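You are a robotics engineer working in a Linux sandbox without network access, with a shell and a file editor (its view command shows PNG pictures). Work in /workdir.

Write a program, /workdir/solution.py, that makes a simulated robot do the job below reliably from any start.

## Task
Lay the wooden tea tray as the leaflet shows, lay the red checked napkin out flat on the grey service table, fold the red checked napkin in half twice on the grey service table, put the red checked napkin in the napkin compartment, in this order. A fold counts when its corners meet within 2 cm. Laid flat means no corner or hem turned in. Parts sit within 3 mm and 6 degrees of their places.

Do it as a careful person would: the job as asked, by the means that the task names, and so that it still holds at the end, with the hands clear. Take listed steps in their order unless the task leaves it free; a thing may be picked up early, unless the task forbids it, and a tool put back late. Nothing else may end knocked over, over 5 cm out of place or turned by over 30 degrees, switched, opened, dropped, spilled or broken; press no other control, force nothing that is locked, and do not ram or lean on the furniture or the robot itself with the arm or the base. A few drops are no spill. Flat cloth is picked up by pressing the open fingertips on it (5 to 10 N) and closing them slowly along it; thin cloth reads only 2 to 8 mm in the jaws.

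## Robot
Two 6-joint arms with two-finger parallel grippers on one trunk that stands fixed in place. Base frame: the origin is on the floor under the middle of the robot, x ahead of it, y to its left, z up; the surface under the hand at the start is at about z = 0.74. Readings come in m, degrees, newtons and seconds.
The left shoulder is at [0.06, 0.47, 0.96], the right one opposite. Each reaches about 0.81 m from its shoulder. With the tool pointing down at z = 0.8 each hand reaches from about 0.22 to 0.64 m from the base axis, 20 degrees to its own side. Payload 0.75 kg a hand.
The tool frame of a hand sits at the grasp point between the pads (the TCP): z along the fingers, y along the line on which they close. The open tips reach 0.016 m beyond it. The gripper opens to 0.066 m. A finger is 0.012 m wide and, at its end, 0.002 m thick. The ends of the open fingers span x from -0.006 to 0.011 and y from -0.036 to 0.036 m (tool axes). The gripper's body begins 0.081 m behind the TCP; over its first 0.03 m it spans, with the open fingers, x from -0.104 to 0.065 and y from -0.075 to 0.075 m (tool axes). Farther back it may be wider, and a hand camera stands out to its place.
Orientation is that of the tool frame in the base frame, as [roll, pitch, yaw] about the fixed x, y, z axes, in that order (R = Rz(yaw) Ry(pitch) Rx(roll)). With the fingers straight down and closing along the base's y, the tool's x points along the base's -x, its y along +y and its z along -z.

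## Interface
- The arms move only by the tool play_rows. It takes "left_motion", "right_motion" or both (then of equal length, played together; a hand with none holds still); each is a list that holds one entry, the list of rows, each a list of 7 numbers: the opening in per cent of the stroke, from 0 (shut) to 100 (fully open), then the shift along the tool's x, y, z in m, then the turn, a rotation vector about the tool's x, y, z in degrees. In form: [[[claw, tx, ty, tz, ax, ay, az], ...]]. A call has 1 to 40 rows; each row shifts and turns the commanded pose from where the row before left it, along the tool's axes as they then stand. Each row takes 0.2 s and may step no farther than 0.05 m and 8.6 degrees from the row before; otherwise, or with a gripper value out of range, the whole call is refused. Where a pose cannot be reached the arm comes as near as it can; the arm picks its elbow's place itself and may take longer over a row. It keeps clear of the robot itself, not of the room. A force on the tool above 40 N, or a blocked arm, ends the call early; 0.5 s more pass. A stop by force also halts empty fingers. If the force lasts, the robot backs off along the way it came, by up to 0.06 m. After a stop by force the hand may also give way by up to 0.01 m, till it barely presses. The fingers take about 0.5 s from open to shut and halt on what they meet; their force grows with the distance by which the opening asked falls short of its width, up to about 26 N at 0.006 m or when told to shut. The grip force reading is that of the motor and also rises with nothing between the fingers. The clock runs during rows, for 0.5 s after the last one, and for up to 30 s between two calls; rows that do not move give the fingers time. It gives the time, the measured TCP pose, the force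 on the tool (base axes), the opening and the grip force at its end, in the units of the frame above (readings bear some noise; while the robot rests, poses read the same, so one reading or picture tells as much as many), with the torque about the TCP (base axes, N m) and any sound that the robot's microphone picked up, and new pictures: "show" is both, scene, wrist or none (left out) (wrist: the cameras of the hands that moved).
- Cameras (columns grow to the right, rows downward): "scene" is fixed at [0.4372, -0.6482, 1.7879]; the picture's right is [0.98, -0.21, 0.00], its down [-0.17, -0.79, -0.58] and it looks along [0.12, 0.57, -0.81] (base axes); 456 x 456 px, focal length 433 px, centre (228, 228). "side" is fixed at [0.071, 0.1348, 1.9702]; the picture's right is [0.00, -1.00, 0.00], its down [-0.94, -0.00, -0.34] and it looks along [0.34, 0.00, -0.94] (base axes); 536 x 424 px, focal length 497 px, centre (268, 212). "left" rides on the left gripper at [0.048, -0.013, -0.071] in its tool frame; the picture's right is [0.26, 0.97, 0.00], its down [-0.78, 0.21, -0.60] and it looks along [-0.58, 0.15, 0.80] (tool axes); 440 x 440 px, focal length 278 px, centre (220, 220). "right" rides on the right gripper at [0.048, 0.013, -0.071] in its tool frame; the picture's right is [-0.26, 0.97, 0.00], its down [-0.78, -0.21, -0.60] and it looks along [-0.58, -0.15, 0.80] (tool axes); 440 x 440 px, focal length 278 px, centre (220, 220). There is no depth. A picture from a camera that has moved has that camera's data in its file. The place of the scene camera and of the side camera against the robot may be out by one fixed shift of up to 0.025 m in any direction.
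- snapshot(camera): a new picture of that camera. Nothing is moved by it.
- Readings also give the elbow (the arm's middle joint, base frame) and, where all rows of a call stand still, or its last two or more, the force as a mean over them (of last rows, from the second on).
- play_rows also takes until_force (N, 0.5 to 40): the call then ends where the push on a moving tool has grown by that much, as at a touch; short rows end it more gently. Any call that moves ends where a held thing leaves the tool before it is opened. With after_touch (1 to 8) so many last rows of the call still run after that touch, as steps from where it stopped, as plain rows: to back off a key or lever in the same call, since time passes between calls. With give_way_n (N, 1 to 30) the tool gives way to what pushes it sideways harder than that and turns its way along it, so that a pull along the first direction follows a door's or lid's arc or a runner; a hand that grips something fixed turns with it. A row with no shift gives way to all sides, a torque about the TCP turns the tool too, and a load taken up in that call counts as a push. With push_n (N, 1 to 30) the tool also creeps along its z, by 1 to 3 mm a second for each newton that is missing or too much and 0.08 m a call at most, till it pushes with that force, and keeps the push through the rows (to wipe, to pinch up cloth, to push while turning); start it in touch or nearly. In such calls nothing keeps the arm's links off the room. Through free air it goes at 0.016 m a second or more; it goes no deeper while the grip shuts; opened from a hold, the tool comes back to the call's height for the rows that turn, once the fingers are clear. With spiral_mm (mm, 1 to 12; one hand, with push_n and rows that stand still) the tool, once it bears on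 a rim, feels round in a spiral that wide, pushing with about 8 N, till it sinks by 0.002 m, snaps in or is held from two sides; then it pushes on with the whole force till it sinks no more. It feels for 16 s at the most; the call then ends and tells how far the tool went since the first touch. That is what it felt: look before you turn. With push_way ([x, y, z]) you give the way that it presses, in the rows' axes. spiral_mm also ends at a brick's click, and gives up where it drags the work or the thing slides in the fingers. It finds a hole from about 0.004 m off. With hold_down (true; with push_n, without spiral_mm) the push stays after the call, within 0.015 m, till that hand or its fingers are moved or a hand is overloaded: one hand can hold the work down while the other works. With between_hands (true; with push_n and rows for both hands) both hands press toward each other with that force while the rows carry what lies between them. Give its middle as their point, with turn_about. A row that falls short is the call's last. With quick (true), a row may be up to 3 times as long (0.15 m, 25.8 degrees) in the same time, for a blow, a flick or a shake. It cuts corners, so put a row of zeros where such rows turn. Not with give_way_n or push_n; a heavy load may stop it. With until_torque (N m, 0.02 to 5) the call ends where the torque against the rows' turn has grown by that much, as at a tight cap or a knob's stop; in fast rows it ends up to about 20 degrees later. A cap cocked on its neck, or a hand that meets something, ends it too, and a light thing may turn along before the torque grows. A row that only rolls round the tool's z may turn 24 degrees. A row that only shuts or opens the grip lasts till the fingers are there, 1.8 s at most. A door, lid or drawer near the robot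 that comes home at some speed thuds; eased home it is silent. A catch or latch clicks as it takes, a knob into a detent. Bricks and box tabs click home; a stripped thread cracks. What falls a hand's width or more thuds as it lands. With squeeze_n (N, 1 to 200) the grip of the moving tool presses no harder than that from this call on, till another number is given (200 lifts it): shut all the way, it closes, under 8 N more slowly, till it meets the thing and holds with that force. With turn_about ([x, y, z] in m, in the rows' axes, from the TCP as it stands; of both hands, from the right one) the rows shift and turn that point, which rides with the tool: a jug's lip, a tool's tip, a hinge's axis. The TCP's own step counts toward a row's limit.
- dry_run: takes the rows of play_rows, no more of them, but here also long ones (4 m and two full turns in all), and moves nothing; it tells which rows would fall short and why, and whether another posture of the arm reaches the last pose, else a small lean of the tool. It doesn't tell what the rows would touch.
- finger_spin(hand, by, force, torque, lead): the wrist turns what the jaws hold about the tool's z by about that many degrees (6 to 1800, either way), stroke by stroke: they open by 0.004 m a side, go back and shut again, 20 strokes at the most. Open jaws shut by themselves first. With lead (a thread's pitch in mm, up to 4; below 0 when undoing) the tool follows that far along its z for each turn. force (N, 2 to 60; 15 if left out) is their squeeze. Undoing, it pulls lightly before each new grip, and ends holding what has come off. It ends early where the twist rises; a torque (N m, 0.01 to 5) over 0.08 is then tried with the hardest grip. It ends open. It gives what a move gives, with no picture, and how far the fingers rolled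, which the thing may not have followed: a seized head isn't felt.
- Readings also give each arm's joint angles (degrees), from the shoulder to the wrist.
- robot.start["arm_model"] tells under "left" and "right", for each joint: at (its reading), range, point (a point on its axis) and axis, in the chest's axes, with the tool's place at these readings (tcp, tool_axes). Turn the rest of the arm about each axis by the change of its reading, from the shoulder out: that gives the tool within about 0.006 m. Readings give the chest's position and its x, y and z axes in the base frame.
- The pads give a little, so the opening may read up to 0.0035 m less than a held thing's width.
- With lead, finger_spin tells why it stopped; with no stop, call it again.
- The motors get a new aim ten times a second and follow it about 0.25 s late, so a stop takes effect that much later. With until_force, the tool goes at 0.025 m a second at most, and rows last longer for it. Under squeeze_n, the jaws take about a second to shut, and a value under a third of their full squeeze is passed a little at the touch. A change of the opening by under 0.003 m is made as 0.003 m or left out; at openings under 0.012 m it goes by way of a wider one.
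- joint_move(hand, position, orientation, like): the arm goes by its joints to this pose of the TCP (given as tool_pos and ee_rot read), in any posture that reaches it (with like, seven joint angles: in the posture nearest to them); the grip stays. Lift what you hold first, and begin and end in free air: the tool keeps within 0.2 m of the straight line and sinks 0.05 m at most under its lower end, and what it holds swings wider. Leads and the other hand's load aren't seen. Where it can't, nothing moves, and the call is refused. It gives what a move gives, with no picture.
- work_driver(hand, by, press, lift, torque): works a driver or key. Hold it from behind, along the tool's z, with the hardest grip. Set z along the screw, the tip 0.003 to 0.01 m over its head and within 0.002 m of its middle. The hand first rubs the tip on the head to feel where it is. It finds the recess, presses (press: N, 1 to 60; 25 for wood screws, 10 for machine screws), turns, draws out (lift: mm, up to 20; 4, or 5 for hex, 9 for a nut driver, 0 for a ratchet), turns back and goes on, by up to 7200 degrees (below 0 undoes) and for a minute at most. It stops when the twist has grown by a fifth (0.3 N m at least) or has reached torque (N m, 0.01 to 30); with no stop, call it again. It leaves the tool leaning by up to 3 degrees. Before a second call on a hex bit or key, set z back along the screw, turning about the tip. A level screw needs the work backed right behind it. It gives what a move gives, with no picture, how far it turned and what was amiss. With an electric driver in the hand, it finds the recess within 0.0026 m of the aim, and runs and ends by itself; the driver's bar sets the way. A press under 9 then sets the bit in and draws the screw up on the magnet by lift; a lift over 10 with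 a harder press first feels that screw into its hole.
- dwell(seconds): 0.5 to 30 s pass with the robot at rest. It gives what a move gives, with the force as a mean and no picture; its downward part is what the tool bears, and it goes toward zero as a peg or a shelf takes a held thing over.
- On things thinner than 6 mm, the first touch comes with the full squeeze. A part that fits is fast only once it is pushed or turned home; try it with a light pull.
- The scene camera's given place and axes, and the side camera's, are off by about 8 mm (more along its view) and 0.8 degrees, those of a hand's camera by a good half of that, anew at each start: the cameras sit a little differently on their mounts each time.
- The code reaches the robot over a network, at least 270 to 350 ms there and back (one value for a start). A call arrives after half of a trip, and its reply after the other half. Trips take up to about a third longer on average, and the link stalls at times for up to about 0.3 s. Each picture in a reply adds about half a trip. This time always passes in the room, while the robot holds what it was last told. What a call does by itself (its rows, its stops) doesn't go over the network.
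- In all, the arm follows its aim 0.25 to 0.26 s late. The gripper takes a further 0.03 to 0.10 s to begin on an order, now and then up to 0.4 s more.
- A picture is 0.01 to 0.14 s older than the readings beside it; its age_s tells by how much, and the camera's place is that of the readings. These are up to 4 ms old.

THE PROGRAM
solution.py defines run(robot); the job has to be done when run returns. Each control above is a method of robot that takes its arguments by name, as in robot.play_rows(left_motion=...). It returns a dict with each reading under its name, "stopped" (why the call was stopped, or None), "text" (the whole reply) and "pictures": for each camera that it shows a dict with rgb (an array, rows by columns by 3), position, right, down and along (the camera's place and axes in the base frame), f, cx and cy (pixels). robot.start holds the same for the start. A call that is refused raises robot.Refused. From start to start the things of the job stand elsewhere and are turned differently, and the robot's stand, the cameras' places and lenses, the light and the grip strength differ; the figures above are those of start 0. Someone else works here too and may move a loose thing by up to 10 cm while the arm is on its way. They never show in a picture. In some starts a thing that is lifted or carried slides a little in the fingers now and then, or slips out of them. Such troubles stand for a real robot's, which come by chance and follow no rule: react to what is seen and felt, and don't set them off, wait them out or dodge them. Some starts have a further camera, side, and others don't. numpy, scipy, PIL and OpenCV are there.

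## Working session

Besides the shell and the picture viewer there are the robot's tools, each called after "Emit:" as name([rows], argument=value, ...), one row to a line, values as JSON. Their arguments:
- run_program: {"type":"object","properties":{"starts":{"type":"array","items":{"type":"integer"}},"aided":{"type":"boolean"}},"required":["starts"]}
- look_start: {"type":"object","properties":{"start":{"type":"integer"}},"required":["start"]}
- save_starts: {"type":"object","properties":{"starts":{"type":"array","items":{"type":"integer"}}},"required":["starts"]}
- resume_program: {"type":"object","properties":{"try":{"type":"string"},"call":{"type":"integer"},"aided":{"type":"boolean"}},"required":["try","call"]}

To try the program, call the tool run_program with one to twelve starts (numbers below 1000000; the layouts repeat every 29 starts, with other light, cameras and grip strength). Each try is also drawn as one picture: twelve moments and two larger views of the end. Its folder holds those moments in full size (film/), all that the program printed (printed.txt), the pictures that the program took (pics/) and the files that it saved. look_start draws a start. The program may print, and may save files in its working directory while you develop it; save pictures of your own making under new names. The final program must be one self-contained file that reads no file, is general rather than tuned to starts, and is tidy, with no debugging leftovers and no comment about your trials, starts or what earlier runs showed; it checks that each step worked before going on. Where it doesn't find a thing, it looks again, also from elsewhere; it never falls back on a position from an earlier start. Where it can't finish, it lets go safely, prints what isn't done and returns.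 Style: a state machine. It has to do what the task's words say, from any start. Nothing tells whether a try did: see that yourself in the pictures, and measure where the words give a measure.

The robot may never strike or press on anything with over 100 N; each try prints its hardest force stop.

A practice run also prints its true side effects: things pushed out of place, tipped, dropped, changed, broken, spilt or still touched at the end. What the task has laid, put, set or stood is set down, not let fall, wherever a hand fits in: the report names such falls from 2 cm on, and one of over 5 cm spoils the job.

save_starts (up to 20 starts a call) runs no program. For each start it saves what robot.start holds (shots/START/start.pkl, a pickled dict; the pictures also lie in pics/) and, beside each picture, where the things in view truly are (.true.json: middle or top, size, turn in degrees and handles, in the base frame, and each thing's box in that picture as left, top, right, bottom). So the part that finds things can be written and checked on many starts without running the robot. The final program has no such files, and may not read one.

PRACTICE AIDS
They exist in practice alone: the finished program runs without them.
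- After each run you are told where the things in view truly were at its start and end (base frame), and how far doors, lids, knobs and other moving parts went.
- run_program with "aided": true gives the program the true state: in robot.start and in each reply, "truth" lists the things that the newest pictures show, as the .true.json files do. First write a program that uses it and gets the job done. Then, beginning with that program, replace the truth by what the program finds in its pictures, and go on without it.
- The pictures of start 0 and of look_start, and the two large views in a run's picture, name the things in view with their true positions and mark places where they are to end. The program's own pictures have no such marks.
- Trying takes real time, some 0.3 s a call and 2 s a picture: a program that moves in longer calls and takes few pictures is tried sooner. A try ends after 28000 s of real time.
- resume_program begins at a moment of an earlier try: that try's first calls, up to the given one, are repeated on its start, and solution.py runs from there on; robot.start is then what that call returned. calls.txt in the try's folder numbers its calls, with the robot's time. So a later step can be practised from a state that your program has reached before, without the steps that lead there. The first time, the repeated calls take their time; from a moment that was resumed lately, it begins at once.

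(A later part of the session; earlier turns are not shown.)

```bash
cd /workdir/dev; cat src/h_parts.py src/i_handling.py src/y_job.py harness.py lib.py mock.py common.py
```

```text
# ---------------------------------------------------------------- the tea things

@dataclass(frozen=True, eq=False)
class Part:
    """A round tea thing in its own frame: the origin under its middle, the pot's handle along x."""
    name: str
    height: float
    radius: float           # with all that stands out from it
    grip_height: float      # of the finger ends
    grip_aside: float       # from its axis, along the line on which the jaws close
    width: float            # between the jaws
    opening: float          # of the jaws on their way to it
    place: np.ndarray       # in the tray's frame


POT = Part("teapot", 0.08, 0.071, 0.0735, 0.0318, 0.0025, 0.02, LARGE_MAT)
INFUSER = Part("infuser", 0.048, 0.029, 0.042, 0.0, 0.058, FULL_OPENING, LARGE_MAT + 0.026 * UP)
LID = Part("lid", 0.03, 0.029, 0.015, 0.0, 0.015, 0.036, LARGE_MAT + 0.074 * UP)
CUP = Part("cup", 0.062, 0.029, 0.042, 0.0, 0.056, FULL_OPENING, SMALL_MAT)
PARTS = (POT, INFUSER, LID, CUP)
HANDLE_BEARING = -90.0      # on the tray; the spout then points at the small mat


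# ---------------------------------------------------------------- planning grips and ways

HAND_BALLS = np.array([[0, y, -0.095, 0.024] for y in (-0.052, -0.026, 0, 0.026, 0.052)]
                      + [[-0.045, 0, -0.105, 0.025], [-0.078, 0, -0.1, 0.03], [0.048, 0, -0.078, 0.022],
                         [0, 0, -0.135, 0.035], [0, 0, -0.17, 0.03], [0, 0, -0.2, 0.035]])
FINGER_BALLS = np.array([[0.003, 0.003, 0.008, 0.008], [0, 0.008, -0.012, 0.014], [-0.002, 0.013, -0.04, 0.022]])
PLATFORM_FRONT, PLATFORM_TOP = 0.178, 0.83


def hand_balls(pose, opening):
    """Centres and radii of balls that cover a hand."""
    finger = FINGER_BALLS + [0, opening / 2, 0, 0]
    balls = np.concatenate([HAND_BALLS, finger, finger * [1, -1, 1, 1]])
    return pose(balls[:, :3]), balls[:, 3]


def rise_needed(centres, radii, obstacles, margin=0.012):
    """How far balls have to be lifted to clear the robot's platform and the standing parts."""
    foot = centres[..., 2] - radii
    rise = np.where(centres[..., 0] - radii < PLATFORM_FRONT + margin / 2, PLATFORM_TOP + margin - foot, 0.0)
    for part, pose in obstacles.items():
        near = np.linalg.norm((centres - pose.p)[..., :2], axis=-1) < radii + part.radius + margin
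        rise = np.maximum(rise, near * (pose.p[2] + part.height + margin - foot))
    return np.maximum(rise.max(-1), 0.0)


def grip_pose(part, foot, forward, lean, side=1):
    point = foot + part.grip_height * UP + side * part.grip_aside * heading(forward + 90)
    axes = facing(forward, lean)
    return standing_on(point, axes) if part.grip_aside else Pose(point - axes @ TIP, axes)


def awkwardness(hand, pose, opening, obstacles):
    """A cost for having the hand at a pose and above it; infinite where it can't be there."""
    if not (within_reach(hand, pose) and within_reach(hand, pose.raised(0.055))):
        return np.inf
    joints, (centres, radii) = joints_of(hand, pose), hand_balls(pose, opening)
    outward = np.max(np.abs(centres[:, 1]) + radii) - max(0.6, abs(pose.p[1]) + 0.03)
    return (abs(joints[5]) / 90 + abs(joints[3]) / 30 + max(45 - joints[2], 0) / 10 + 100 * max(outward, 0)
            + 400 * rise_needed(centres, radii, obstacles, 0.008))


def plan_grip(hand, part, source, goal, obstacles, keep_turn):
    """The tool's poses for taking a part at one pose and setting it down, upright, at another."""
    best = (np.inf, None, None)
    change = bearing(goal.R[:, 0]) - bearing(source.R[:, 0])
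    for lean in range(0, 46, 5):
        if lean / 6 > best[0]:
            break
        for side in (1, -1) if part.grip_aside else (1,):
            forwards = range(-180, 180, 10)
            takes = {f: grip_pose(part, source.p, f, lean, side) for f in forwards}
            puts = {f: grip_pose(part, goal.p, f + change * keep_turn, lean, side) for f in forwards}
            taking = {f: awkwardness(hand, takes[f], part.opening, obstacles) for f in forwards}
            putting = {f: awkwardness(hand, puts[f], part.opening, obstacles) for f in forwards}
            for first in forwards:
                last = first if keep_turn else min(putting, key=putting.get)
                cost = lean / 6 + taking[first] + putting[last]
                if cost < best[0]:
                    best = cost, takes[first], puts[last]
    if best[1] is None:
        raise Trouble(f"the {hand} hand can't take the {part.name} there")
    return best[1:]


def low_route(hand, part, held, start, end, obstacles, floor):
    """Poses that carry a part upright from start to end, round the other parts and no higher than need be."""
    turning = wrap(bearing(end.R[:, 1]) - bearing(start.R[:, 1]))
    natural = joints_of(hand, end)[[0, 5]] - joints_of(hand, start)[[0, 5]]
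    turning += 360 * np.round((natural[0] - natural[1] - turning) / 360)
    first, last, shares = (start @ held).p, (end @ held).p, np.linspace(0, 1, 25)
    across, best = unit(np.cross(UP, last - first)), (np.inf, None)
    for early, late in product((0, 0.06, -0.06, 0.12, -0.12, 0.2, -0.2), repeat=2):
        bow = 3 * shares * (1 - shares) * (early * (1 - shares) + late * shares)
        feet = level(first) + shares[:, None] * level(last - first) + bow[:, None] * across + TABLE_Z * UP
        poses = [start.turned(spin(share * turning), first).shifted(foot - first) for share, foot in zip(shares, feet)]
        rises = []
        for pose, foot in zip(poses, feet):
            centres, radii = hand_balls(pose, part.width)
            rises.append(max(rise_needed(centres, radii, obstacles), floor(foot),
                             rise_needed(foot[None] + part.radius * UP, np.array([part.radius]), obstacles)))
        gaps = np.linalg.norm(feet[:, None] - feet, axis=-1)
        rises = np.max(ndimage.maximum_filter1d(rises, 3) - 1.5 * gaps, 1)
        route = [pose.raised(rise) for pose, rise in zip(poses, rises)]
        cost = np.trace(gaps, 1) + 8 * rises.max() + 4 * rises.mean()
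        if cost < best[0]:
            cost += 0.2 * sum(not within_reach(hand, pose) for pose in route) + 10 * max(np.abs(feet[1:-1, 1]).max() - 0.55, 0)
            best = min(best, (cost, route), key=lambda option: option[0])
    return best[1]


# ---------------------------------------------------------------- the job

HOME = {"left": Pose(np.array([0.33, 0.40, 1.08]), turn([0, 15, 0]) @ DOWN),
        "right": Pose(np.array([0.30, -0.33, 1.05]), turn([0, 12, 0]) @ DOWN)}
PARKED = {"left": Pose(np.array([0.30, 0.44, 1.0]), DOWN), "right": Pose(np.array([0.27, -0.50, 1.0]), DOWN)}
TRAY_VIEWS = {"right": [(0.28, 0, 60), (0.22, 20, 20), (0.22, 0, -25), (0.28, 0, -70)],
              "left": [(0.36, 35, -60), (0.42, 20, 0), (0.34, 35, 60), (0.30, 40, 125)]}


class Job:
    def __init__(self, robot):
        self.rig = Rig(robot)
        self.tray = None

    def survey(self):
        """Finds the tray, and with it the true places of the hand cameras and the arms' joint offsets."""
        rig, sightings, mounts = self.rig, [], {hand: [] for hand in HANDS}

        def sight(hand):
            arm = rig[hand]
            mounts[hand].append(locate_camera(rig.views[hand].picture, arm.given_mount, FULL_OPENING))
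            arm.mount = max(mounts[hand], key=lambda found: found[1])[0]
            view = arm.view(rig.views[hand].picture)
            near, span = (np.array([0.45, -0.25]), 0.25) if self.tray is None else (self.tray.p, 0.08)
            fit = fit_tray(view, spot_tray(view, near, span))
            print(hand, 'tray', fit.support, fit.seen, mounts[hand][-1][1])
            if fit.support > 0.8 and fit.seen > 0.3:
                sightings.append((hand, arm.reading, view, fit))
                start = self.tray or Pose(at_height(fit.pose.p, TABLE_Z), spin(bearing(fit.pose.R[:, 0])))
                self.tray = calibrate(rig, sightings, start)

        rig.follow({hand: [HOME[hand]] for hand in HANDS}, opening=FULL_OPENING, rest=1, show=True)
        sight("right")
        for hand, views in TRAY_VIEWS.items():
            for distance, lean, roll in views:
                pose = viewpoint(rig[hand], self.tray([0.05, 0, 0.01]), distance, lean, roll)
                if pose:
                    rig.go(hand, pose, rest=1, show=True)
                    sight(hand)
            rig.go(hand, rig[hand].pose.raised(0.04), PARKED[hand])
"""Development only: records every reply of the robot."""
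import pickle, time, sys, traceback, numpy as np, cv2
class Rec:
    def __init__(s,robot):
        s._r=robot; s.truth={}; s.fresh={}; s.start=robot.start; s.Refused=robot.Refused; s.log=[]; s.tag='start'; s.n=0; s.last=robot.start
        s._add('start',{},robot.start,0)
    def _add(s,name,kw,r,dt):
        e={k:v for k,v in r.items() if k!='pictures'}
        e['pictures']={c:dict({k:v for k,v in p.items() if k!='rgb'},png=cv2.imencode('.png',p['rgb'],[cv2.IMWRITE_PNG_COMPRESSION,1])[1]) for c,p in r.get('pictures',{}).items()}
        e.update(call=name,kw=kw,tag=s.tag,real=dt,n=s.n)
        if name=='snapshot':
            for k,v in s.last.items():
                if k not in e: e[k]=v
        else: s.last={k:v for k,v in r.items() if k not in('pictures','truth')}
        if 'truth' in r: s.truth={**s.truth,**{t['name']:t for t in r['truth']}}; s.fresh={t['name']:t for t in r['truth']}
        s.log.append(e)
    def note(s,**kw): s.log[-1].setdefault('notes',{}).update(kw)
    def __getattr__(s,name):
        f=getattr(s._r,name)
        def g(**kw):
            t=time.time(); r=f(**kw); s.n+=1; s._add(name,kw,r,time.time()-t); return r
        return g
    def save(s): pickle.dump(s.log,open('log.pkl','wb'))
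def wrap(fn):
    def run(robot):
        r=Rec(robot); out=sys.stdout; f=open('out.txt','w'); sys.stdout=f; t=time.time()
        try: fn(r)
        except Exception: traceback.print_exc(file=f); traceback.print_exc(file=out)
        finally:
            sys.stdout=out; f.close(); r.save()
            L=open('out.txt').read().strip().split('\n'); print(L[-1][:200],'| real %.0f'%(time.time()-t))
    return run
import glob as _g
for _f in sorted(_g.glob('/workdir/dev/src/*.py')): exec(compile(open(_f).read(),_f,'exec'))
"""Smoke test: perfect arms, start pictures only."""
import sys, runpy, os, copy
from common import *
from scipy.spatial.transform import Rotation as Rot
class Refused(Exception): pass
class Mock:
    Refused=Refused
    def __init__(s,k):
        k%=29; s.start=load(k); s.start["truth"]=list(truth(k).values()); s.s=dict(s.start); s.n=0
        s.cam={h:None for h in('left','right')}
    def reply(s,cams):
        r={k:v for k,v in s.s.items() if k!='arm_model'}; r['pictures']={c:s.start['pictures'][c] for c in cams}; r['text']='time'; s.n+=1
        assert s.n<3000
        return r
    def play_rows(s,left_motion=None,right_motion=None,show='none',**kw):
        import json; json.dumps([left_motion,right_motion,kw]); moved=[]
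        if left_motion and right_motion: assert len(left_motion[0])==len(right_motion[0])
        for h,m in(('left',left_motion),('right',right_motion)):
            if not m: continue
            moved.append(h); assert 1<=len(m[0])<=40,len(m[0])
            p=np.array(s.s[h+'_tool_pos']); R=Rot.from_euler('xyz',s.s[h+'_ee_rot'],degrees=True)
            for r in m[0]:
                assert 0<=r[0]<=100 and np.linalg.norm(r[1:4])<=0.05 and np.linalg.norm(r[4:])<=8.6,r
                p=p+R.apply(r[1:4]); R=R*Rot.from_rotvec(r[4:],degrees=True)
            s.s[h+'_tool_pos']=list(p); s.s[h+'_ee_rot']=list(R.as_euler('xyz',degrees=True)); s.s[h+'_grip_width']=max(r[0]*0.00066,0.002)
        s.s['time']+=0.2*len(m[0] if m else left_motion[0])+0.8
        return s.reply({'none':[],'wrist':moved,'both':moved+['scene'],'scene':['scene']}[show])
    def snapshot(s,camera): return s.reply([camera])
    def dwell(s,seconds): return s.reply([])
    def joint_move(s,hand,position,orientation,like=None):
        s.s[hand+'_tool_pos']=list(position); s.s[hand+'_ee_rot']=list(orientation); return s.reply([])
os.makedirs('/tmp/mock',exist_ok=True); os.chdir('/tmp/mock')
m=Mock(int(sys.argv[1]) if len(sys.argv)>1 else 0); runpy.run_path('/workdir/solution.py')['run'](m); print('calls',m.n,'time',m.s['time'])
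import pickle, json, glob, os, numpy as np, cv2
from PIL import Image, ImageDraw
def load(s):
    return pickle.load(open(f'/workdir/shots/{s}/start.pkl','rb'))
def truth(s):
    d={}
    for f in glob.glob(f'/workdir/shots/{s}/pics/*.true.json'):
        for t in json.load(open(f))['things']: d[t['name']]=t
    return d
def sheet(ims, cols, path, labels=None, scale=1):
    ims=[np.asarray(i) for i in ims]
    ims=[np.dstack([i]*3) if i.ndim==2 else i for i in ims]
    if scale!=1: ims=[cv2.resize(i,None,fx=scale,fy=scale,interpolation=cv2.INTER_CUBIC if scale>1 else cv2.INTER_AREA) for i in ims]
    h=max(i.shape[0] for i in ims); w=max(i.shape[1] for i in ims)
    rows=(len(ims)+cols-1)//cols
    S=np.zeros((rows*h,cols*w,3),np.uint8)
    for k,i in enumerate(ims):
        r,c=divmod(k,cols); S[r*h:r*h+i.shape[0],c*w:c*w+i.shape[1]]=i
        if labels: cv2.putText(S,str(labels[k]),(c*w+4,r*h+16),0,0.55,(255,255,0),1,cv2.LINE_AA)
    Image.fromarray(S).save(path)
def proj(p,X):
    d=np.asarray(X,float)-p['position']; z=d@p['along']
    return np.stack([p['cx']+p['f']*(d@p['right'])/z,p['cy']+p['f']*(d@p['down'])/z],-1)
def back(p,uv,z):
    uv=np.asarray(uv,float)
    d=np.asarray(p['along'])+((uv[...,0:1]-p['cx'])*p['right']+(uv[...,1:2]-p['cy'])*p['down'])/p['f']
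    return p['position']+d*((z-p['position'][2])/d[...,2:3])
def circ(c,r,z,n=64):
    a=np.linspace(0,2*np.pi,n,endpoint=False); return np.stack([c[0]+r*np.cos(a),c[1]+r*np.sin(a),np.full(n,z)],1)
def crop(im,c,h,k,gain=1.0):
    M=np.array([[k,0,(h-c[0])*k],[0,k,(h-c[1])*k]],float)
    o=cv2.warpAffine(im,M,(int(2*h*k),int(2*h*k)),flags=cv2.INTER_CUBIC)
    return np.clip(o*gain,0,255).astype(np.uint8),(lambda uv:(np.asarray(uv)-c+h)*k)
def dots(im,uv,col=(255,255,0),r=1):
    for u in np.asarray(uv).reshape(-1,2):
        if np.all(np.abs(u)<1e4): cv2.circle(im,(int(round(u[0]*16)),int(round(u[1]*16))),r*16,col,-1,cv2.LINE_AA,4)
def ortho(p,x0,x1,y0,y1,z,res=0.001):
    """rows: x falling, columns: y falling (as the robot sees it)"""
    X,Y=np.meshgrid(np.arange(x1,x0,-res),np.arange(y1,y0,-res),indexing='ij')
    uv=proj(p,np.stack([X,Y,np.full_like(X,z)],-1)).astype(np.float32)
    return cv2.remap(p['rgb'],uv[...,0]-0.5,uv[...,1]-0.5,cv2.INTER_CUBIC)
def readlog(path):
    path=sorted(glob.glob(path if path.startswith('/') else '/workdir/runs/'+path))[-1]
    L=pickle.load(open(path+'/log.pkl','rb'))
    for e in L:
        for p in e['pictures'].values(): p['rgb']=cv2.imdecode(p.pop('png'),1)
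    return L
np.set_printoptions(precision=4,suppress=True,linewidth=200)
from scipy.spatial.transform import Rotation as _Rot
def views(L,lib,h):
    """calibrated views of a log: [(entry, View, tool)]"""
    Pose,View=lib['Pose'],lib['View']
    tool=lambda e:Pose(np.array(e[h+'_tool_pos']),_Rot.from_euler('xyz',e[h+'_ee_rot'],degrees=True).as_matrix())
    es=[e for e in L if h in e['pictures']]
    best=None
    for e in [e for e in es if e[h+'_grip_width']>.0655][:4]:
        m=tool(e).inverse()@View(e['pictures'][h]).camera; m.R=_Rot.from_matrix(m.R).as_matrix()
        r=lib['locate_camera'](e['pictures'][h],m,0.066)
        if best is None or r[1]>best[1]: best=r
    out=[]
    for e in es:
        v=View(e['pictures'][h],tool(e)@best[0]); lib['hide_fingers'](v,tool(e),e[h+'_grip_width']); out.append((e,v,tool(e)))
    return out
def truths(L):
    T={}
    for e in L:
        for t in e.get('truth',[]): T[t['name']]=t
        e['T']=dict(T)
    for e in L: e['T']={**T,**e['T']}
def draw(v,pts,k=1,gain=1.3,c=None,h=220,mask=False):
    im=v.rgb.copy()
    if mask: im[...,2]=np.where(v.clear<.5,np.maximum(im[...,2],90),im[...,2])
    im,T=crop(im,np.array([220,220]) if c is None else c,h,k,gain)
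    for P,col in zip(pts,[(255,255,0),(0,255,255),(255,0,255),(0,255,0)]*5): dots(im,T(v.project(P)),col)
    return im
def scatter(x,y,c=None,w=260,h=220,title=''):
    im=np.full((h,w,3),255,np.uint8); x=np.asarray(x,float); y=np.asarray(y,float); c=np.zeros(len(x),int) if c is None else np.asarray(c,int)
    x0,x1,y0,y1=x.min(),x.max(),y.min(),y.max(); U=lambda a:10+(a-x0)/(x1-x0+1e-12)*(w-20); V=lambda b:h-16-(b-y0)/(y1-y0+1e-12)*(h-36)
    cv2.line(im,(0,int(V(0))),(w,int(V(0))),(200,200,200)); cv2.line(im,(int(np.clip(U(0),-9,w+9)),0),(int(np.clip(U(0),-9,w+9)),h),(200,200,200))
    for a,b,k in zip(x,y,c): cv2.circle(im,(int(U(a)),int(V(b))),1,[(220,0,0),(0,0,220),(0,160,0),(200,0,200),(0,0,0)][k%5],-1)
    cv2.putText(im,'%s y %.3g..%.3g'%(title,y0,y1),(2,12),0,.4,(0,0,0)); cv2.putText(im,'x %.3g..%.3g'%(x0,x1),(2,h-3),0,.4,(0,0,0)); cv2.rectangle(im,(0,0),(w-1,h-1),(0,0,0))
    return im
def rig_of(L,lib):
    class R_: pass
    r=R_(); r.start=L[0]
    if 'left' not in L[0]['pictures'] or 'right' not in L[0]['pictures']:
        r.start=dict(L[0],pictures={h:next(e for e in L if h in e['pictures'])['pictures'][h] for h in('left','right')})
    rig=lib['Rig'](r); ns=[e['notes'] for e in L if 'cal' in e.get('notes',{})]
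    if ns:
        for h in ('left','right'): a=rig[h]; a.offsets,a.shift,p,R=ns[-1]['cal'][h]; a.mount=lib['Pose'](p,R)
        rig.tray=lib['Pose'](*ns[-1]['tray'])
    return rig
```

```bash
cd /workdir/dev; cat xp.py xq.py
```

```text
"""cloth experiments"""
from lib import *
import os,sys,glob,pickle
np.set_printoptions(precision=3,suppress=True)
MOCK=os.getcwd()=='/tmp/mock'
def start_no(): 
    import re; m=re.search(r'start(\d+)',os.getcwd()); return int(m.group(1)) if m else int(sys.argv[1])
def level_axes(forward,lean): return spin(forward)@turn([0,-lean,0])@DOWN
def tip_pose(point,R): return Pose(point-R@TIP,R)
def reaching(hand,point,R,about,tilt=0):
    for t in sorted(range(-55,56,1),key=lambda a:abs(a-tilt)):
        P=tip_pose(point,turn(about*t)@R)
        if within_reach(hand,P) and joints_of(hand,P)[2]>33: return P
    print('  NO TILT',hand,point); return tip_pose(point,R)
def pair(c,beta,sep,z,leans=(0,0),flip=False,free=True):
    c=at_height(c,TABLE_Z+z); A={'left':level_axes(beta,-leans[0]) if flip else level_axes(beta+180,leans[0]),'right':level_axes(beta,leans[1])}
    P={h:c+sg*sep/2*heading(beta) for h,sg in zip(HANDS,(1,-1))}
    return {h:reaching(h,P[h],A[h],heading(beta)) if free else tip_pose(P[h],A[h]) for h in HANDS}
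def lay(end,way,beta,sep,leans0,leans1,travel,top,flip=False,low=.012):
    mix=lambda x,y,a:np.array(x)*(1-a)+np.array(y)*a
    return [pair(at_height(end,0)-way*travel*(1-a),beta,sep,low+(top-low)*b,mix(leans0,leans1,a),flip) for a,b in((0,1),(.25,.8),(.55,.48),(.8,.18),(1,0))]
class X(Job):
    def __init__(s,robot):
        super().__init__(robot); s.r=robot
    def N(s): return s.r.truth['red checked napkin']
    def C(s): return np.array(s.N()['own_corners'])
    def snap(s,tag,cams=('side','scene')):
        s.r.tag=tag
        for c in cams:
            if c in s.r.start['pictures']: s.r.snapshot(camera=c)
        C=s.C(); d=lambda i,j:round(norm(C[i]-C[j])*1000)
        print(tag,C[:,:2].tolist(),'top',s.N()['top_z'],'open',s.N()['lies_open'],'d',[d(0,1),d(1,2),d(2,3),d(3,0),d(0,2),d(1,3)])
    def roll(s,h): return np.degrees(s.rig[h].pose.R[2,1])
    def state(s,tag,hands,stop=None):
        print(' ',tag,*['%s z%.1f r%.1f w%.1f f%.0f F%.0f |'%(h[0],(s.rig[h].pose(TIP)[2]-.74)*1000,s.roll(h),s.rig[h].opening*1000,s.rig[h].squeeze,s.rig[h].force[2]) for h in hands],(stop or '')[:70])
    def pinch(s,G,width=0.05,push=6,rows=8,tag='pinch',ff=.8):
        rig=s.rig; s.r.tag=tag
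        for h in G:
            if not within_reach(h,G[h]): print('  UNREACH',h,joints_of(h,G[h]))
        st=rig.follow({h:[G[h].raised(.12),G[h].raised(.03)] for h in G},opening=width,rest=1,show=True)
        if st: print('  ST',st)
        rig.settle({h:G[h].raised(.015) for h in G},within=.0015,tries=2)
        pre={h:G[h].turned(turn(ff*heading(90+bearing(G[h].p-SHOULDERS[h]))),G[h](TIP)) for h in G}
        st=rig.follow({h:[G[h].raised(.004),pre[h].raised(-.006)] for h in G},step=.007,rest=1); s.state('down',G,st)
        way=list(map(float,unit(sum(g.R.T@-UP for g in G.values()))))
        st=rig.grip(G,width,3,push_n=push,push_way=way); s.state('press',G,st)
        for k in range(2):
            if max(abs(s.roll(h)) for h in G)<.25: break
            R={}
            for h in G:
                ax=rig[h].pose.R.T@unit(np.cross(rig[h].pose.R[:,1],UP)); r=s.roll(h); v=-ax*(r+.2*np.sign(r))*(abs(r)>=.25)
                R[h]=[[100*width/FULL_OPENING,*(TIP-turn(v)@TIP),*v]]+2*[[100*width/FULL_OPENING]+6*[0]]
            st=rig.play(R,push_n=push,push_way=way); s.state('level',G,st)
        ramp=list(np.linspace(width,.0125,rows+1)[1:])+[0,0]
        st=rig.play({h:[[100*w/FULL_OPENING]+6*[0] for w in ramp] for h in G},push_n=push,push_way=way,show=True); s.state('shut',G,st)
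        for h in G: rig[h].direction[1]=-1
        s.tips={h:rig[h].pose(TIP) for h in G}
        st=rig.follow({h:[Pose(at_height(rig[h].pose.p,G[h].p[2]+.03),G[h].R)] for h in G},opening=0,step=.008,rest=1,show=True); s.state('lifted',G,st)
        return all(rig[h].opening>.0007 for h in G)
    def keys(s,K,tag,step=.02,cams=('scene',),**kw):
        s.r.tag=tag; st=s.rig.follow({h:[k[h] for k in K] for h in K[0]},step=step,show=True,**kw); s.state(tag,K[0],st); s.snap(tag,cams)
    def let_go(s,G,way,tag):
        rig=s.rig; s.r.tag=tag
        rig.grip(G,.022,1)
        rig.follow({h:[G[h].shifted(.012*way).raised(.006),G[h].shifted(.03*way).raised(.025),G[h].shifted(.02*way).raised(.13)] for h in G},step=.012)
    def hover(s,tag,c=(.38,.05)):
        s.r.tag=tag; P=pair(np.array(c),90,.36,.25,(0,0))
        s.rig.follow({h:[P[h]] for h in P},opening=FULL_OPENING,rest=1,show=True)
        s.snap(tag)
    def calib(s):
        for f in sorted(glob.glob(f'/workdir/runs/*_start{start_no()}/log.pkl'))[::-1]:
            try: n=[e['notes'] for e in pickle.load(open(f,'rb')) if isinstance(e,dict) and 'cal' in e.get('notes',{})][-1]
            except Exception: continue
            for h in HANDS: a=s.rig[h]; a.offsets,a.shift,p,R=n['cal'][h]; a.mount=Pose(p,R)
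            s.tray=Pose(*n['tray']); s.r.note(**n); return
        if MOCK: s.tray=Pose(np.array([.44,-.28,.74]))
        s.survey(); T=s.r.truth.get('wooden tea tray')
        print('tray',(s.tray.p-T['centre'])[:2]*1000,bearing(s.tray.R[:,0])); s.r.note(cal={h:(s.rig[h].offsets,s.rig[h].shift,s.rig[h].mount.p,s.rig[h].mount.R) for h in HANDS},tray=(s.tray.p,s.tray.R))
    def see(s,tag,c=(.38,.05),cams=('side','scene')):
        s.r.tag=tag; P=pair(np.array(c),90,.36,.25,(0,0))
        s.rig.follow({h:[P[h]] for h in P},opening=FULL_OPENING,rest=1,show=True)
        V=list(s.rig.views.values()); s.snap(tag,cams)
        if MOCK:
            import types; C=np.array([[.5,.2,.741],[.34,.2,.741],[.34,-.1,.741],[.5,-.1,.741]])
            return types.SimpleNamespace(corners=C,centre=C.mean(0),yaw=0,edge=lambda *a:.08)
        return Cloth(V)
    def sweep(s,pin,way,width=.045,push=3,tilt=3,tag='sweep'):
        """inner finger pins at pin; the outer one lies along way"""
        rig=s.rig; s.r.tag=tag; h='right'; b=bearing(way)+90
        R=turn(heading(b)*tilt)@level_axes(b,5); G=tip_pose(at_height(pin+way*width/2,TABLE_Z),R)
        rig.go(h,G.raised(.12),G.raised(.04),opening=width,rest=1,show=True); rig.settle({h:G.raised(.03)},within=.0015,tries=2)
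        st=rig.go(h,G.raised(.008),G.raised(-.003),step=.007,rest=1,show=True); s.state('down',[h],st)
        down=list(map(float,R.T@-UP)); st=rig.grip([h],width,3,push_n=push,push_way=down); s.state('press',[h],st)
        ramp=np.r_[np.linspace(width,.0125,9),0.004,0.004]; d=R.T@-way
        rows=[[100*(w if w>.005 else 0)/FULL_OPENING,*(d*(a-w)/2),0,0,0] for a,w in zip(ramp,ramp[1:])]
        st=rig.play({h:rows},push_n=push,push_way=down,show=True); s.state('shut',[h],st); rig[h].direction[1]=-1
        s.held=rig[h].pose(TIP)
        st=rig.go(h,Pose(at_height(rig[h].pose.p,G.p[2]+.025),level_axes(b,5)),opening=0,step=.008,rest=1,show=True); s.state('lifted',[h],st)
        return rig[h].opening>.0007
"""cloth experiments, second set"""
from xp import *
SPH=np.array([[0,y,-.095,.024] for y in(-.052,-.026,0,.026,.052)]+[[-.045,0,-.105,.025],[-.078,0,-.1,.03],[.048,0,-.078,.022],[0,0,-.135,.035],[0,0,-.17,.03],[0,0,-.2,.035],[0,.025,-.055,.022],[0,-.025,-.055,.022],[0,0,-.02,.02]])
def balls(h,P):
    j=joints_of(h,P); el=SHOULDERS[h]+UPPER_ARM*(spin(j[0])@turn([0,-j[1],0]))[:,0]; w=P([0,0,-.2])
    return np.r_[P(SPH[:,:3]),w+np.linspace(.15,1,7)[:,None]*(el-w)],np.r_[SPH[:,3],[.035]*7]
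def clearance(A,B):
    (a,ra),(b,rb)=balls('left',A),balls('right',B); return (np.linalg.norm(a[:,None]-b,axis=2)-ra[:,None]-rb).min()
def floor_gap(h,P): a,r=balls(h,P); return (a[:,2]-r)[:11].min()-TABLE_Z
def tilted(h,point,R,about=None):
    ax=np.cross(unit(level(point-SHOULDERS[h])),UP) if about is None else about
    for t in sorted(range(-60,61),key=abs):
        P=tip_pose(point,turn(ax*t)@R)
        if within_reach(h,P): return P
    print('  NO TILT',h,point); return tip_pose(point,R)
def see(s,tag,c=(.38,.05),cams=('scene',)):
    s.r.tag=tag; P=Span(np.array([*c,0]),90,.36,(0,0)).poses(.25)
    s.rig.follow({h:[P[h]] for h in P},opening=FULL_OPENING,rest=1,show=True)
    V=list(s.rig.views.values()); s.snap(tag,cams)
    if MOCK:
        import types; C=np.array([[.42,.2,.741],[.26,.2,.741],[.26,-.12,.741],[.42,-.12,.741]])
        return types.SimpleNamespace(corners=C,centre=C.mean(0),yaw=0,edge=lambda *a:(.08,.01))
    return Cloth(V,np.array([*c,0]))
def edges(s,span,w):
    if MOCK: return {h:(span.end(h)+.01*span.outward(h),.01) for h in HANDS}
    E=look_at_edges(s.rig,span,w); return E
def grab(s,span,w,push=6):
    rig=s.rig; G={h:span.upright(h) for h in HANDS}
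    pressed=press_down(rig,G,w,push); gather(rig,HANDS,pressed)
    span=span.through(*[rig[h].pose(toe(G[h].R)) for h in HANDS])
    st=rig.follow({h:[span.pose(h,.03)] for h in HANDS},opening=0,step=.008,rest=1)
    return span if all(rig[h].opening>.0007 for h in G) else None
def fold1(s,y=.06,b=90):
    rig=s.rig; cl=see(s,'start',(.42,.05),()); C=cl.corners[np.argsort(cl.corners@heading(cl.yaw+90))]
    span=Span(None,0,0,(8,8)).through(C[2:].mean(0),C[:2].mean(0)); span.length-=.03
    s.r.tag='pinch'; E=edges(s,span,.045); span=span.through(*[E[h][0]-.015*span.outward(h) for h in HANDS])
    span=grab(s,span,.045)
    if not span: raise Trouble('no pinch')
    end=replace(span,centre=np.array([max(.41,s.tray.p[0]-.208+.175),max(.02,s.tray.p[1]+.123+.172),0]),bearing=b,leans=(10,20))
    s.r.tag='F1 low'; rig.follow({h:[replace(span,leans=(12,18)).pose(h,.16)] for h in HANDS},step=.02)
    lay_down(rig,end,heading(b-90),.24); return see(s,'F1 done',(.38,.06),())
def sweep(s,h,pin,inward,forward,lean,roll,w=.05,push=5,via=None):
    """roll<0: outer finger lower"""
    rig=s.rig; pin=at_height(pin,TABLE_Z)
    for l in range(lean,55):
        R=facing(forward,l); G=standing_on(pin-inward*w/2,R).turned(turn(roll*np.cross(UP,inward)),pin)
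        if within_reach(h,G): break
    o='left' if h=='right' else 'right'; cl=lambda P:round(1000*clearance(**dict(zip('AB',(P,rig[o].pose) if h=='left' else (rig[o].pose,P)))))
    rig.go(h,G.raised(.1).shifted(0 if via is None else via),G.raised(.04),opening=w,rest=1,show=True)
    pressed=press_down(rig,{h:G},w,push); z0=rig[h].pose(toe(R))
    gather(rig,[h],pressed,inward); p=rig[h].pose(toe(R)); w0=rig[h].opening
    print('  sweep',h,'lean',l,'clear',cl(G),cl(G.raised(.04)),'floor',round(floor_gap(h,G)*1000),'land',np.round((z0+inward*w/2-pin)*1000,1),'shut',np.round((p-pin)*1000,1),'w',w0)
    return at_height(rig[h].pose(TIP),TABLE_Z),facing(forward,l)
def mirror(P,m,n): return P-2*((P-m)@n)*n
def report(s,tag,cam='scene'):
    s.r.tag=tag; s.r.snapshot(camera=cam); rig=s.rig; A,B=[rig[h].pose(TIP) for h in HANDS]; u=unit(level(A-B)); n=np.cross(UP,u); C=s.C()
    P=np.round(np.c_[(C-B)@u,(C-B)@n,(B-C)[:,2]]*1000).astype(int); d=np.linalg.norm(C[:,None]-C,axis=2)*1000
    print('R',tag,'sep',round(norm(A-B)*1000),'w',*[round(rig[h].opening*1e4) for h in HANDS],'|',*[','.join(map(str,p if p[2]>60 else p[:2])) for p in P],'| max',round(d.max()) if d.max()<200 else (round(d[0,3]),round(d[1,2])))
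def rolled(span,h,z,want):
    P=span.upright(h,z); ax=heading(span.bearing)
    for r in sorted(range(-60,61),key=lambda r:abs(r-want)):
        Q=P.turned(turn(r*ax),span.end(h,z))
        if within_reach(h,Q): return Q
    print('  NOREACH',h,span.centre,z); return P
BASE=((.22,.152),(.148,.125),(.092,.085),(.037,.035),(0,.012))
def lay2(s,end,way,prof=BASE,roll=0):
    sg=np.sign(np.cross(heading(end.bearing),-UP)@-way)
    K=[{h:rolled(replace(end,centre=end.centre-d*way),h,z,sg*roll*min(1,i/2)) for h in HANDS} for i,(d,z) in enumerate(prof)]
    s.rig.follow({h:[K[0][h].raised(.012),K[0][h]] for h in HANDS},step=.02,rest=1)
    st=s.rig.follow({h:[k[h] for k in K[1:]] for h in HANDS},step=.02,rest=1)
    if st: print('  STOP',st[:80])
    return K[-1]
def relift(s,end,way,back=.08):
    s.rig.follow({h:[replace(end,centre=end.centre-f*back*way).pose(h,z) for f,z in((.3,.08),(1,.17))] for h in HANDS},step=.025)
def release(s,P,way):
    s.rig.grip(HANDS,.022,1)
    s.rig.follow({h:[P[h].shifted(a*way+u*UP) for a,u in((.012,.006),(.03,.025),(.02,.13))] for h in HANDS},step=.012)
def carry(s,cl,pin,z=.05,low=.016,tilt=3):
    rig=s.rig; box=s.tray(COMPARTMENT); rig.go('left',PARKED['left'])
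    way=heading(cl.yaw-90); P=cl.centre+way*(cl.edge(cl.centre,way,.015)[0]-pin)
    ok=s.sweep(P,way,tilt=tilt)
    if not ok: print('no pinch3'); return
    def one(p,z,b=0): return tip_pose(at_height(p,TABLE_Z+z),level_axes(b,5))
    Y=np.array([0,1,0]); E=one(box-(.088-pin)*Y,low); s.r.tag='C low'
    rig.go('right',one(box+.16*Y,z),one(box+.07*Y,z),one(box-.02*Y,.035),E,step=.02,rest=1)
    rig.grip(['right'],.025,2); rig.go('right',E.shifted(-.008*Y).raised(.03),E.raised(.12),step=.012)
    s.r.tag='C done'; rig.go('right',viewpoint(rig['right'],box,.28,0,0),opening=FULL_OPENING,rest=1,show=True); rig.go('right',PARKED['right']); rel(s,'C done')
def rel(s,tag):
    s.r.tag=tag; s.r.snapshot(camera='scene'); C=s.C(); d=np.linalg.norm(C[:,None]-C,axis=2)*1000
    print('R',tag,*[','.join(map(str,p)) for p in np.round((C-C[2:].mean(0))[:,:2]*1000).astype(int)],'| max',round(d.max()),'top',s.N()['top_z'])
COMB=((.26,.158),(.17,.135),(.10,.09),(.04,.037),(0,.012))
def fold1b(s,x,y,prof=COMB,li=.012,shift=0):
    rig=s.rig; cl=see(s,'start',(.42,.05),()); C=cl.corners[np.argsort(cl.corners@heading(cl.yaw+90))]
    if not MOCK: C=s.C()[[1,2,0,3]]
    span=Span(None,0,0,(8,8)).through(C[2:].mean(0),C[:2].mean(0)); span.length-=.03; span.centre=span.centre-shift*heading(span.bearing-90)
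    s.r.tag='pinch'; E=edges(s,span,.045); span=span.through(E['left'][0]-li*span.outward('left'),E['right'][0]-.012*span.outward('right'))
    span=grab(s,span,.045)
    if not span: raise Trouble('no pinch')
    end=replace(span,centre=np.array([x,y,0]),bearing=90,leans=(10,20)); way=heading(0)
    rig.follow({h:[replace(span,leans=(12,18)).pose(h,.17)] for h in HANDS},step=.02)
    P=lay2(s,end,way,prof); report(s,'F1 low'); release(s,P,way)
def double(s,outer,n,w,drop,push,nudge,lean=10,extra=0):
    """outer: where the outer finger's pad lands; n: inward; drop: outer finger lower by"""
    rig=s.rig; h='right'; R=facing(bearing(n)-90,lean); ax=np.cross(UP,n)
    inner=at_height(outer+w*n,TABLE_Z+.001); flat=standing_on(inner-w/2*n,R)
    G=flat.turned(turn(-np.degrees(drop/w)*ax),inner)
    rig.go(h,G.raised(.04).shifted(-nudge*n),opening=w)
    if nudge>0:
        A=flat.turned(turn(3*ax),inner); pressed=press_down(rig,{h:A.shifted(-nudge*n)},w,3)
        for k in range(2):
            err=(A.p-rig[h].pose.p)@n
            if err>.001: rig.go(h,rig[h].pose.shifted((err+.001)*n),step=.005,rest=1,**pressed)
        P=rig[h].pose; pressed['push_n']=push
        rig.go(h,P.turned(G.R@P.R.T,P(toe(R))+w/2*n),rest=1,**pressed); level_fingers(rig,{h:G},pressed)
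    else: pressed=press_down(rig,{h:G},w,push)
    p0=rig[h].pose(toe(R)); roll=np.degrees(rig[h].pose.R[2,1]); s.r.snapshot(camera=h)
    gather(rig,[h],pressed,n*(1+extra)); p1=rig[h].pose(toe(R)); w1=rig[h].opening
    rig.go(h,standing_on(at_height(p1,TABLE_Z+.04),R),opening=0,step=.01,rest=1,show=True)
    return R,p1,'land %.1f z%.1f roll %.1f inner moved %.1f w %.1f/%.1f'%((p0-w/2*n-outer)@n*1000,(p0[2]-.74)*1000,roll,((p1-p0)@n+w1/2-w/2)*1000,w1*1000,rig[h].opening*1000)
```

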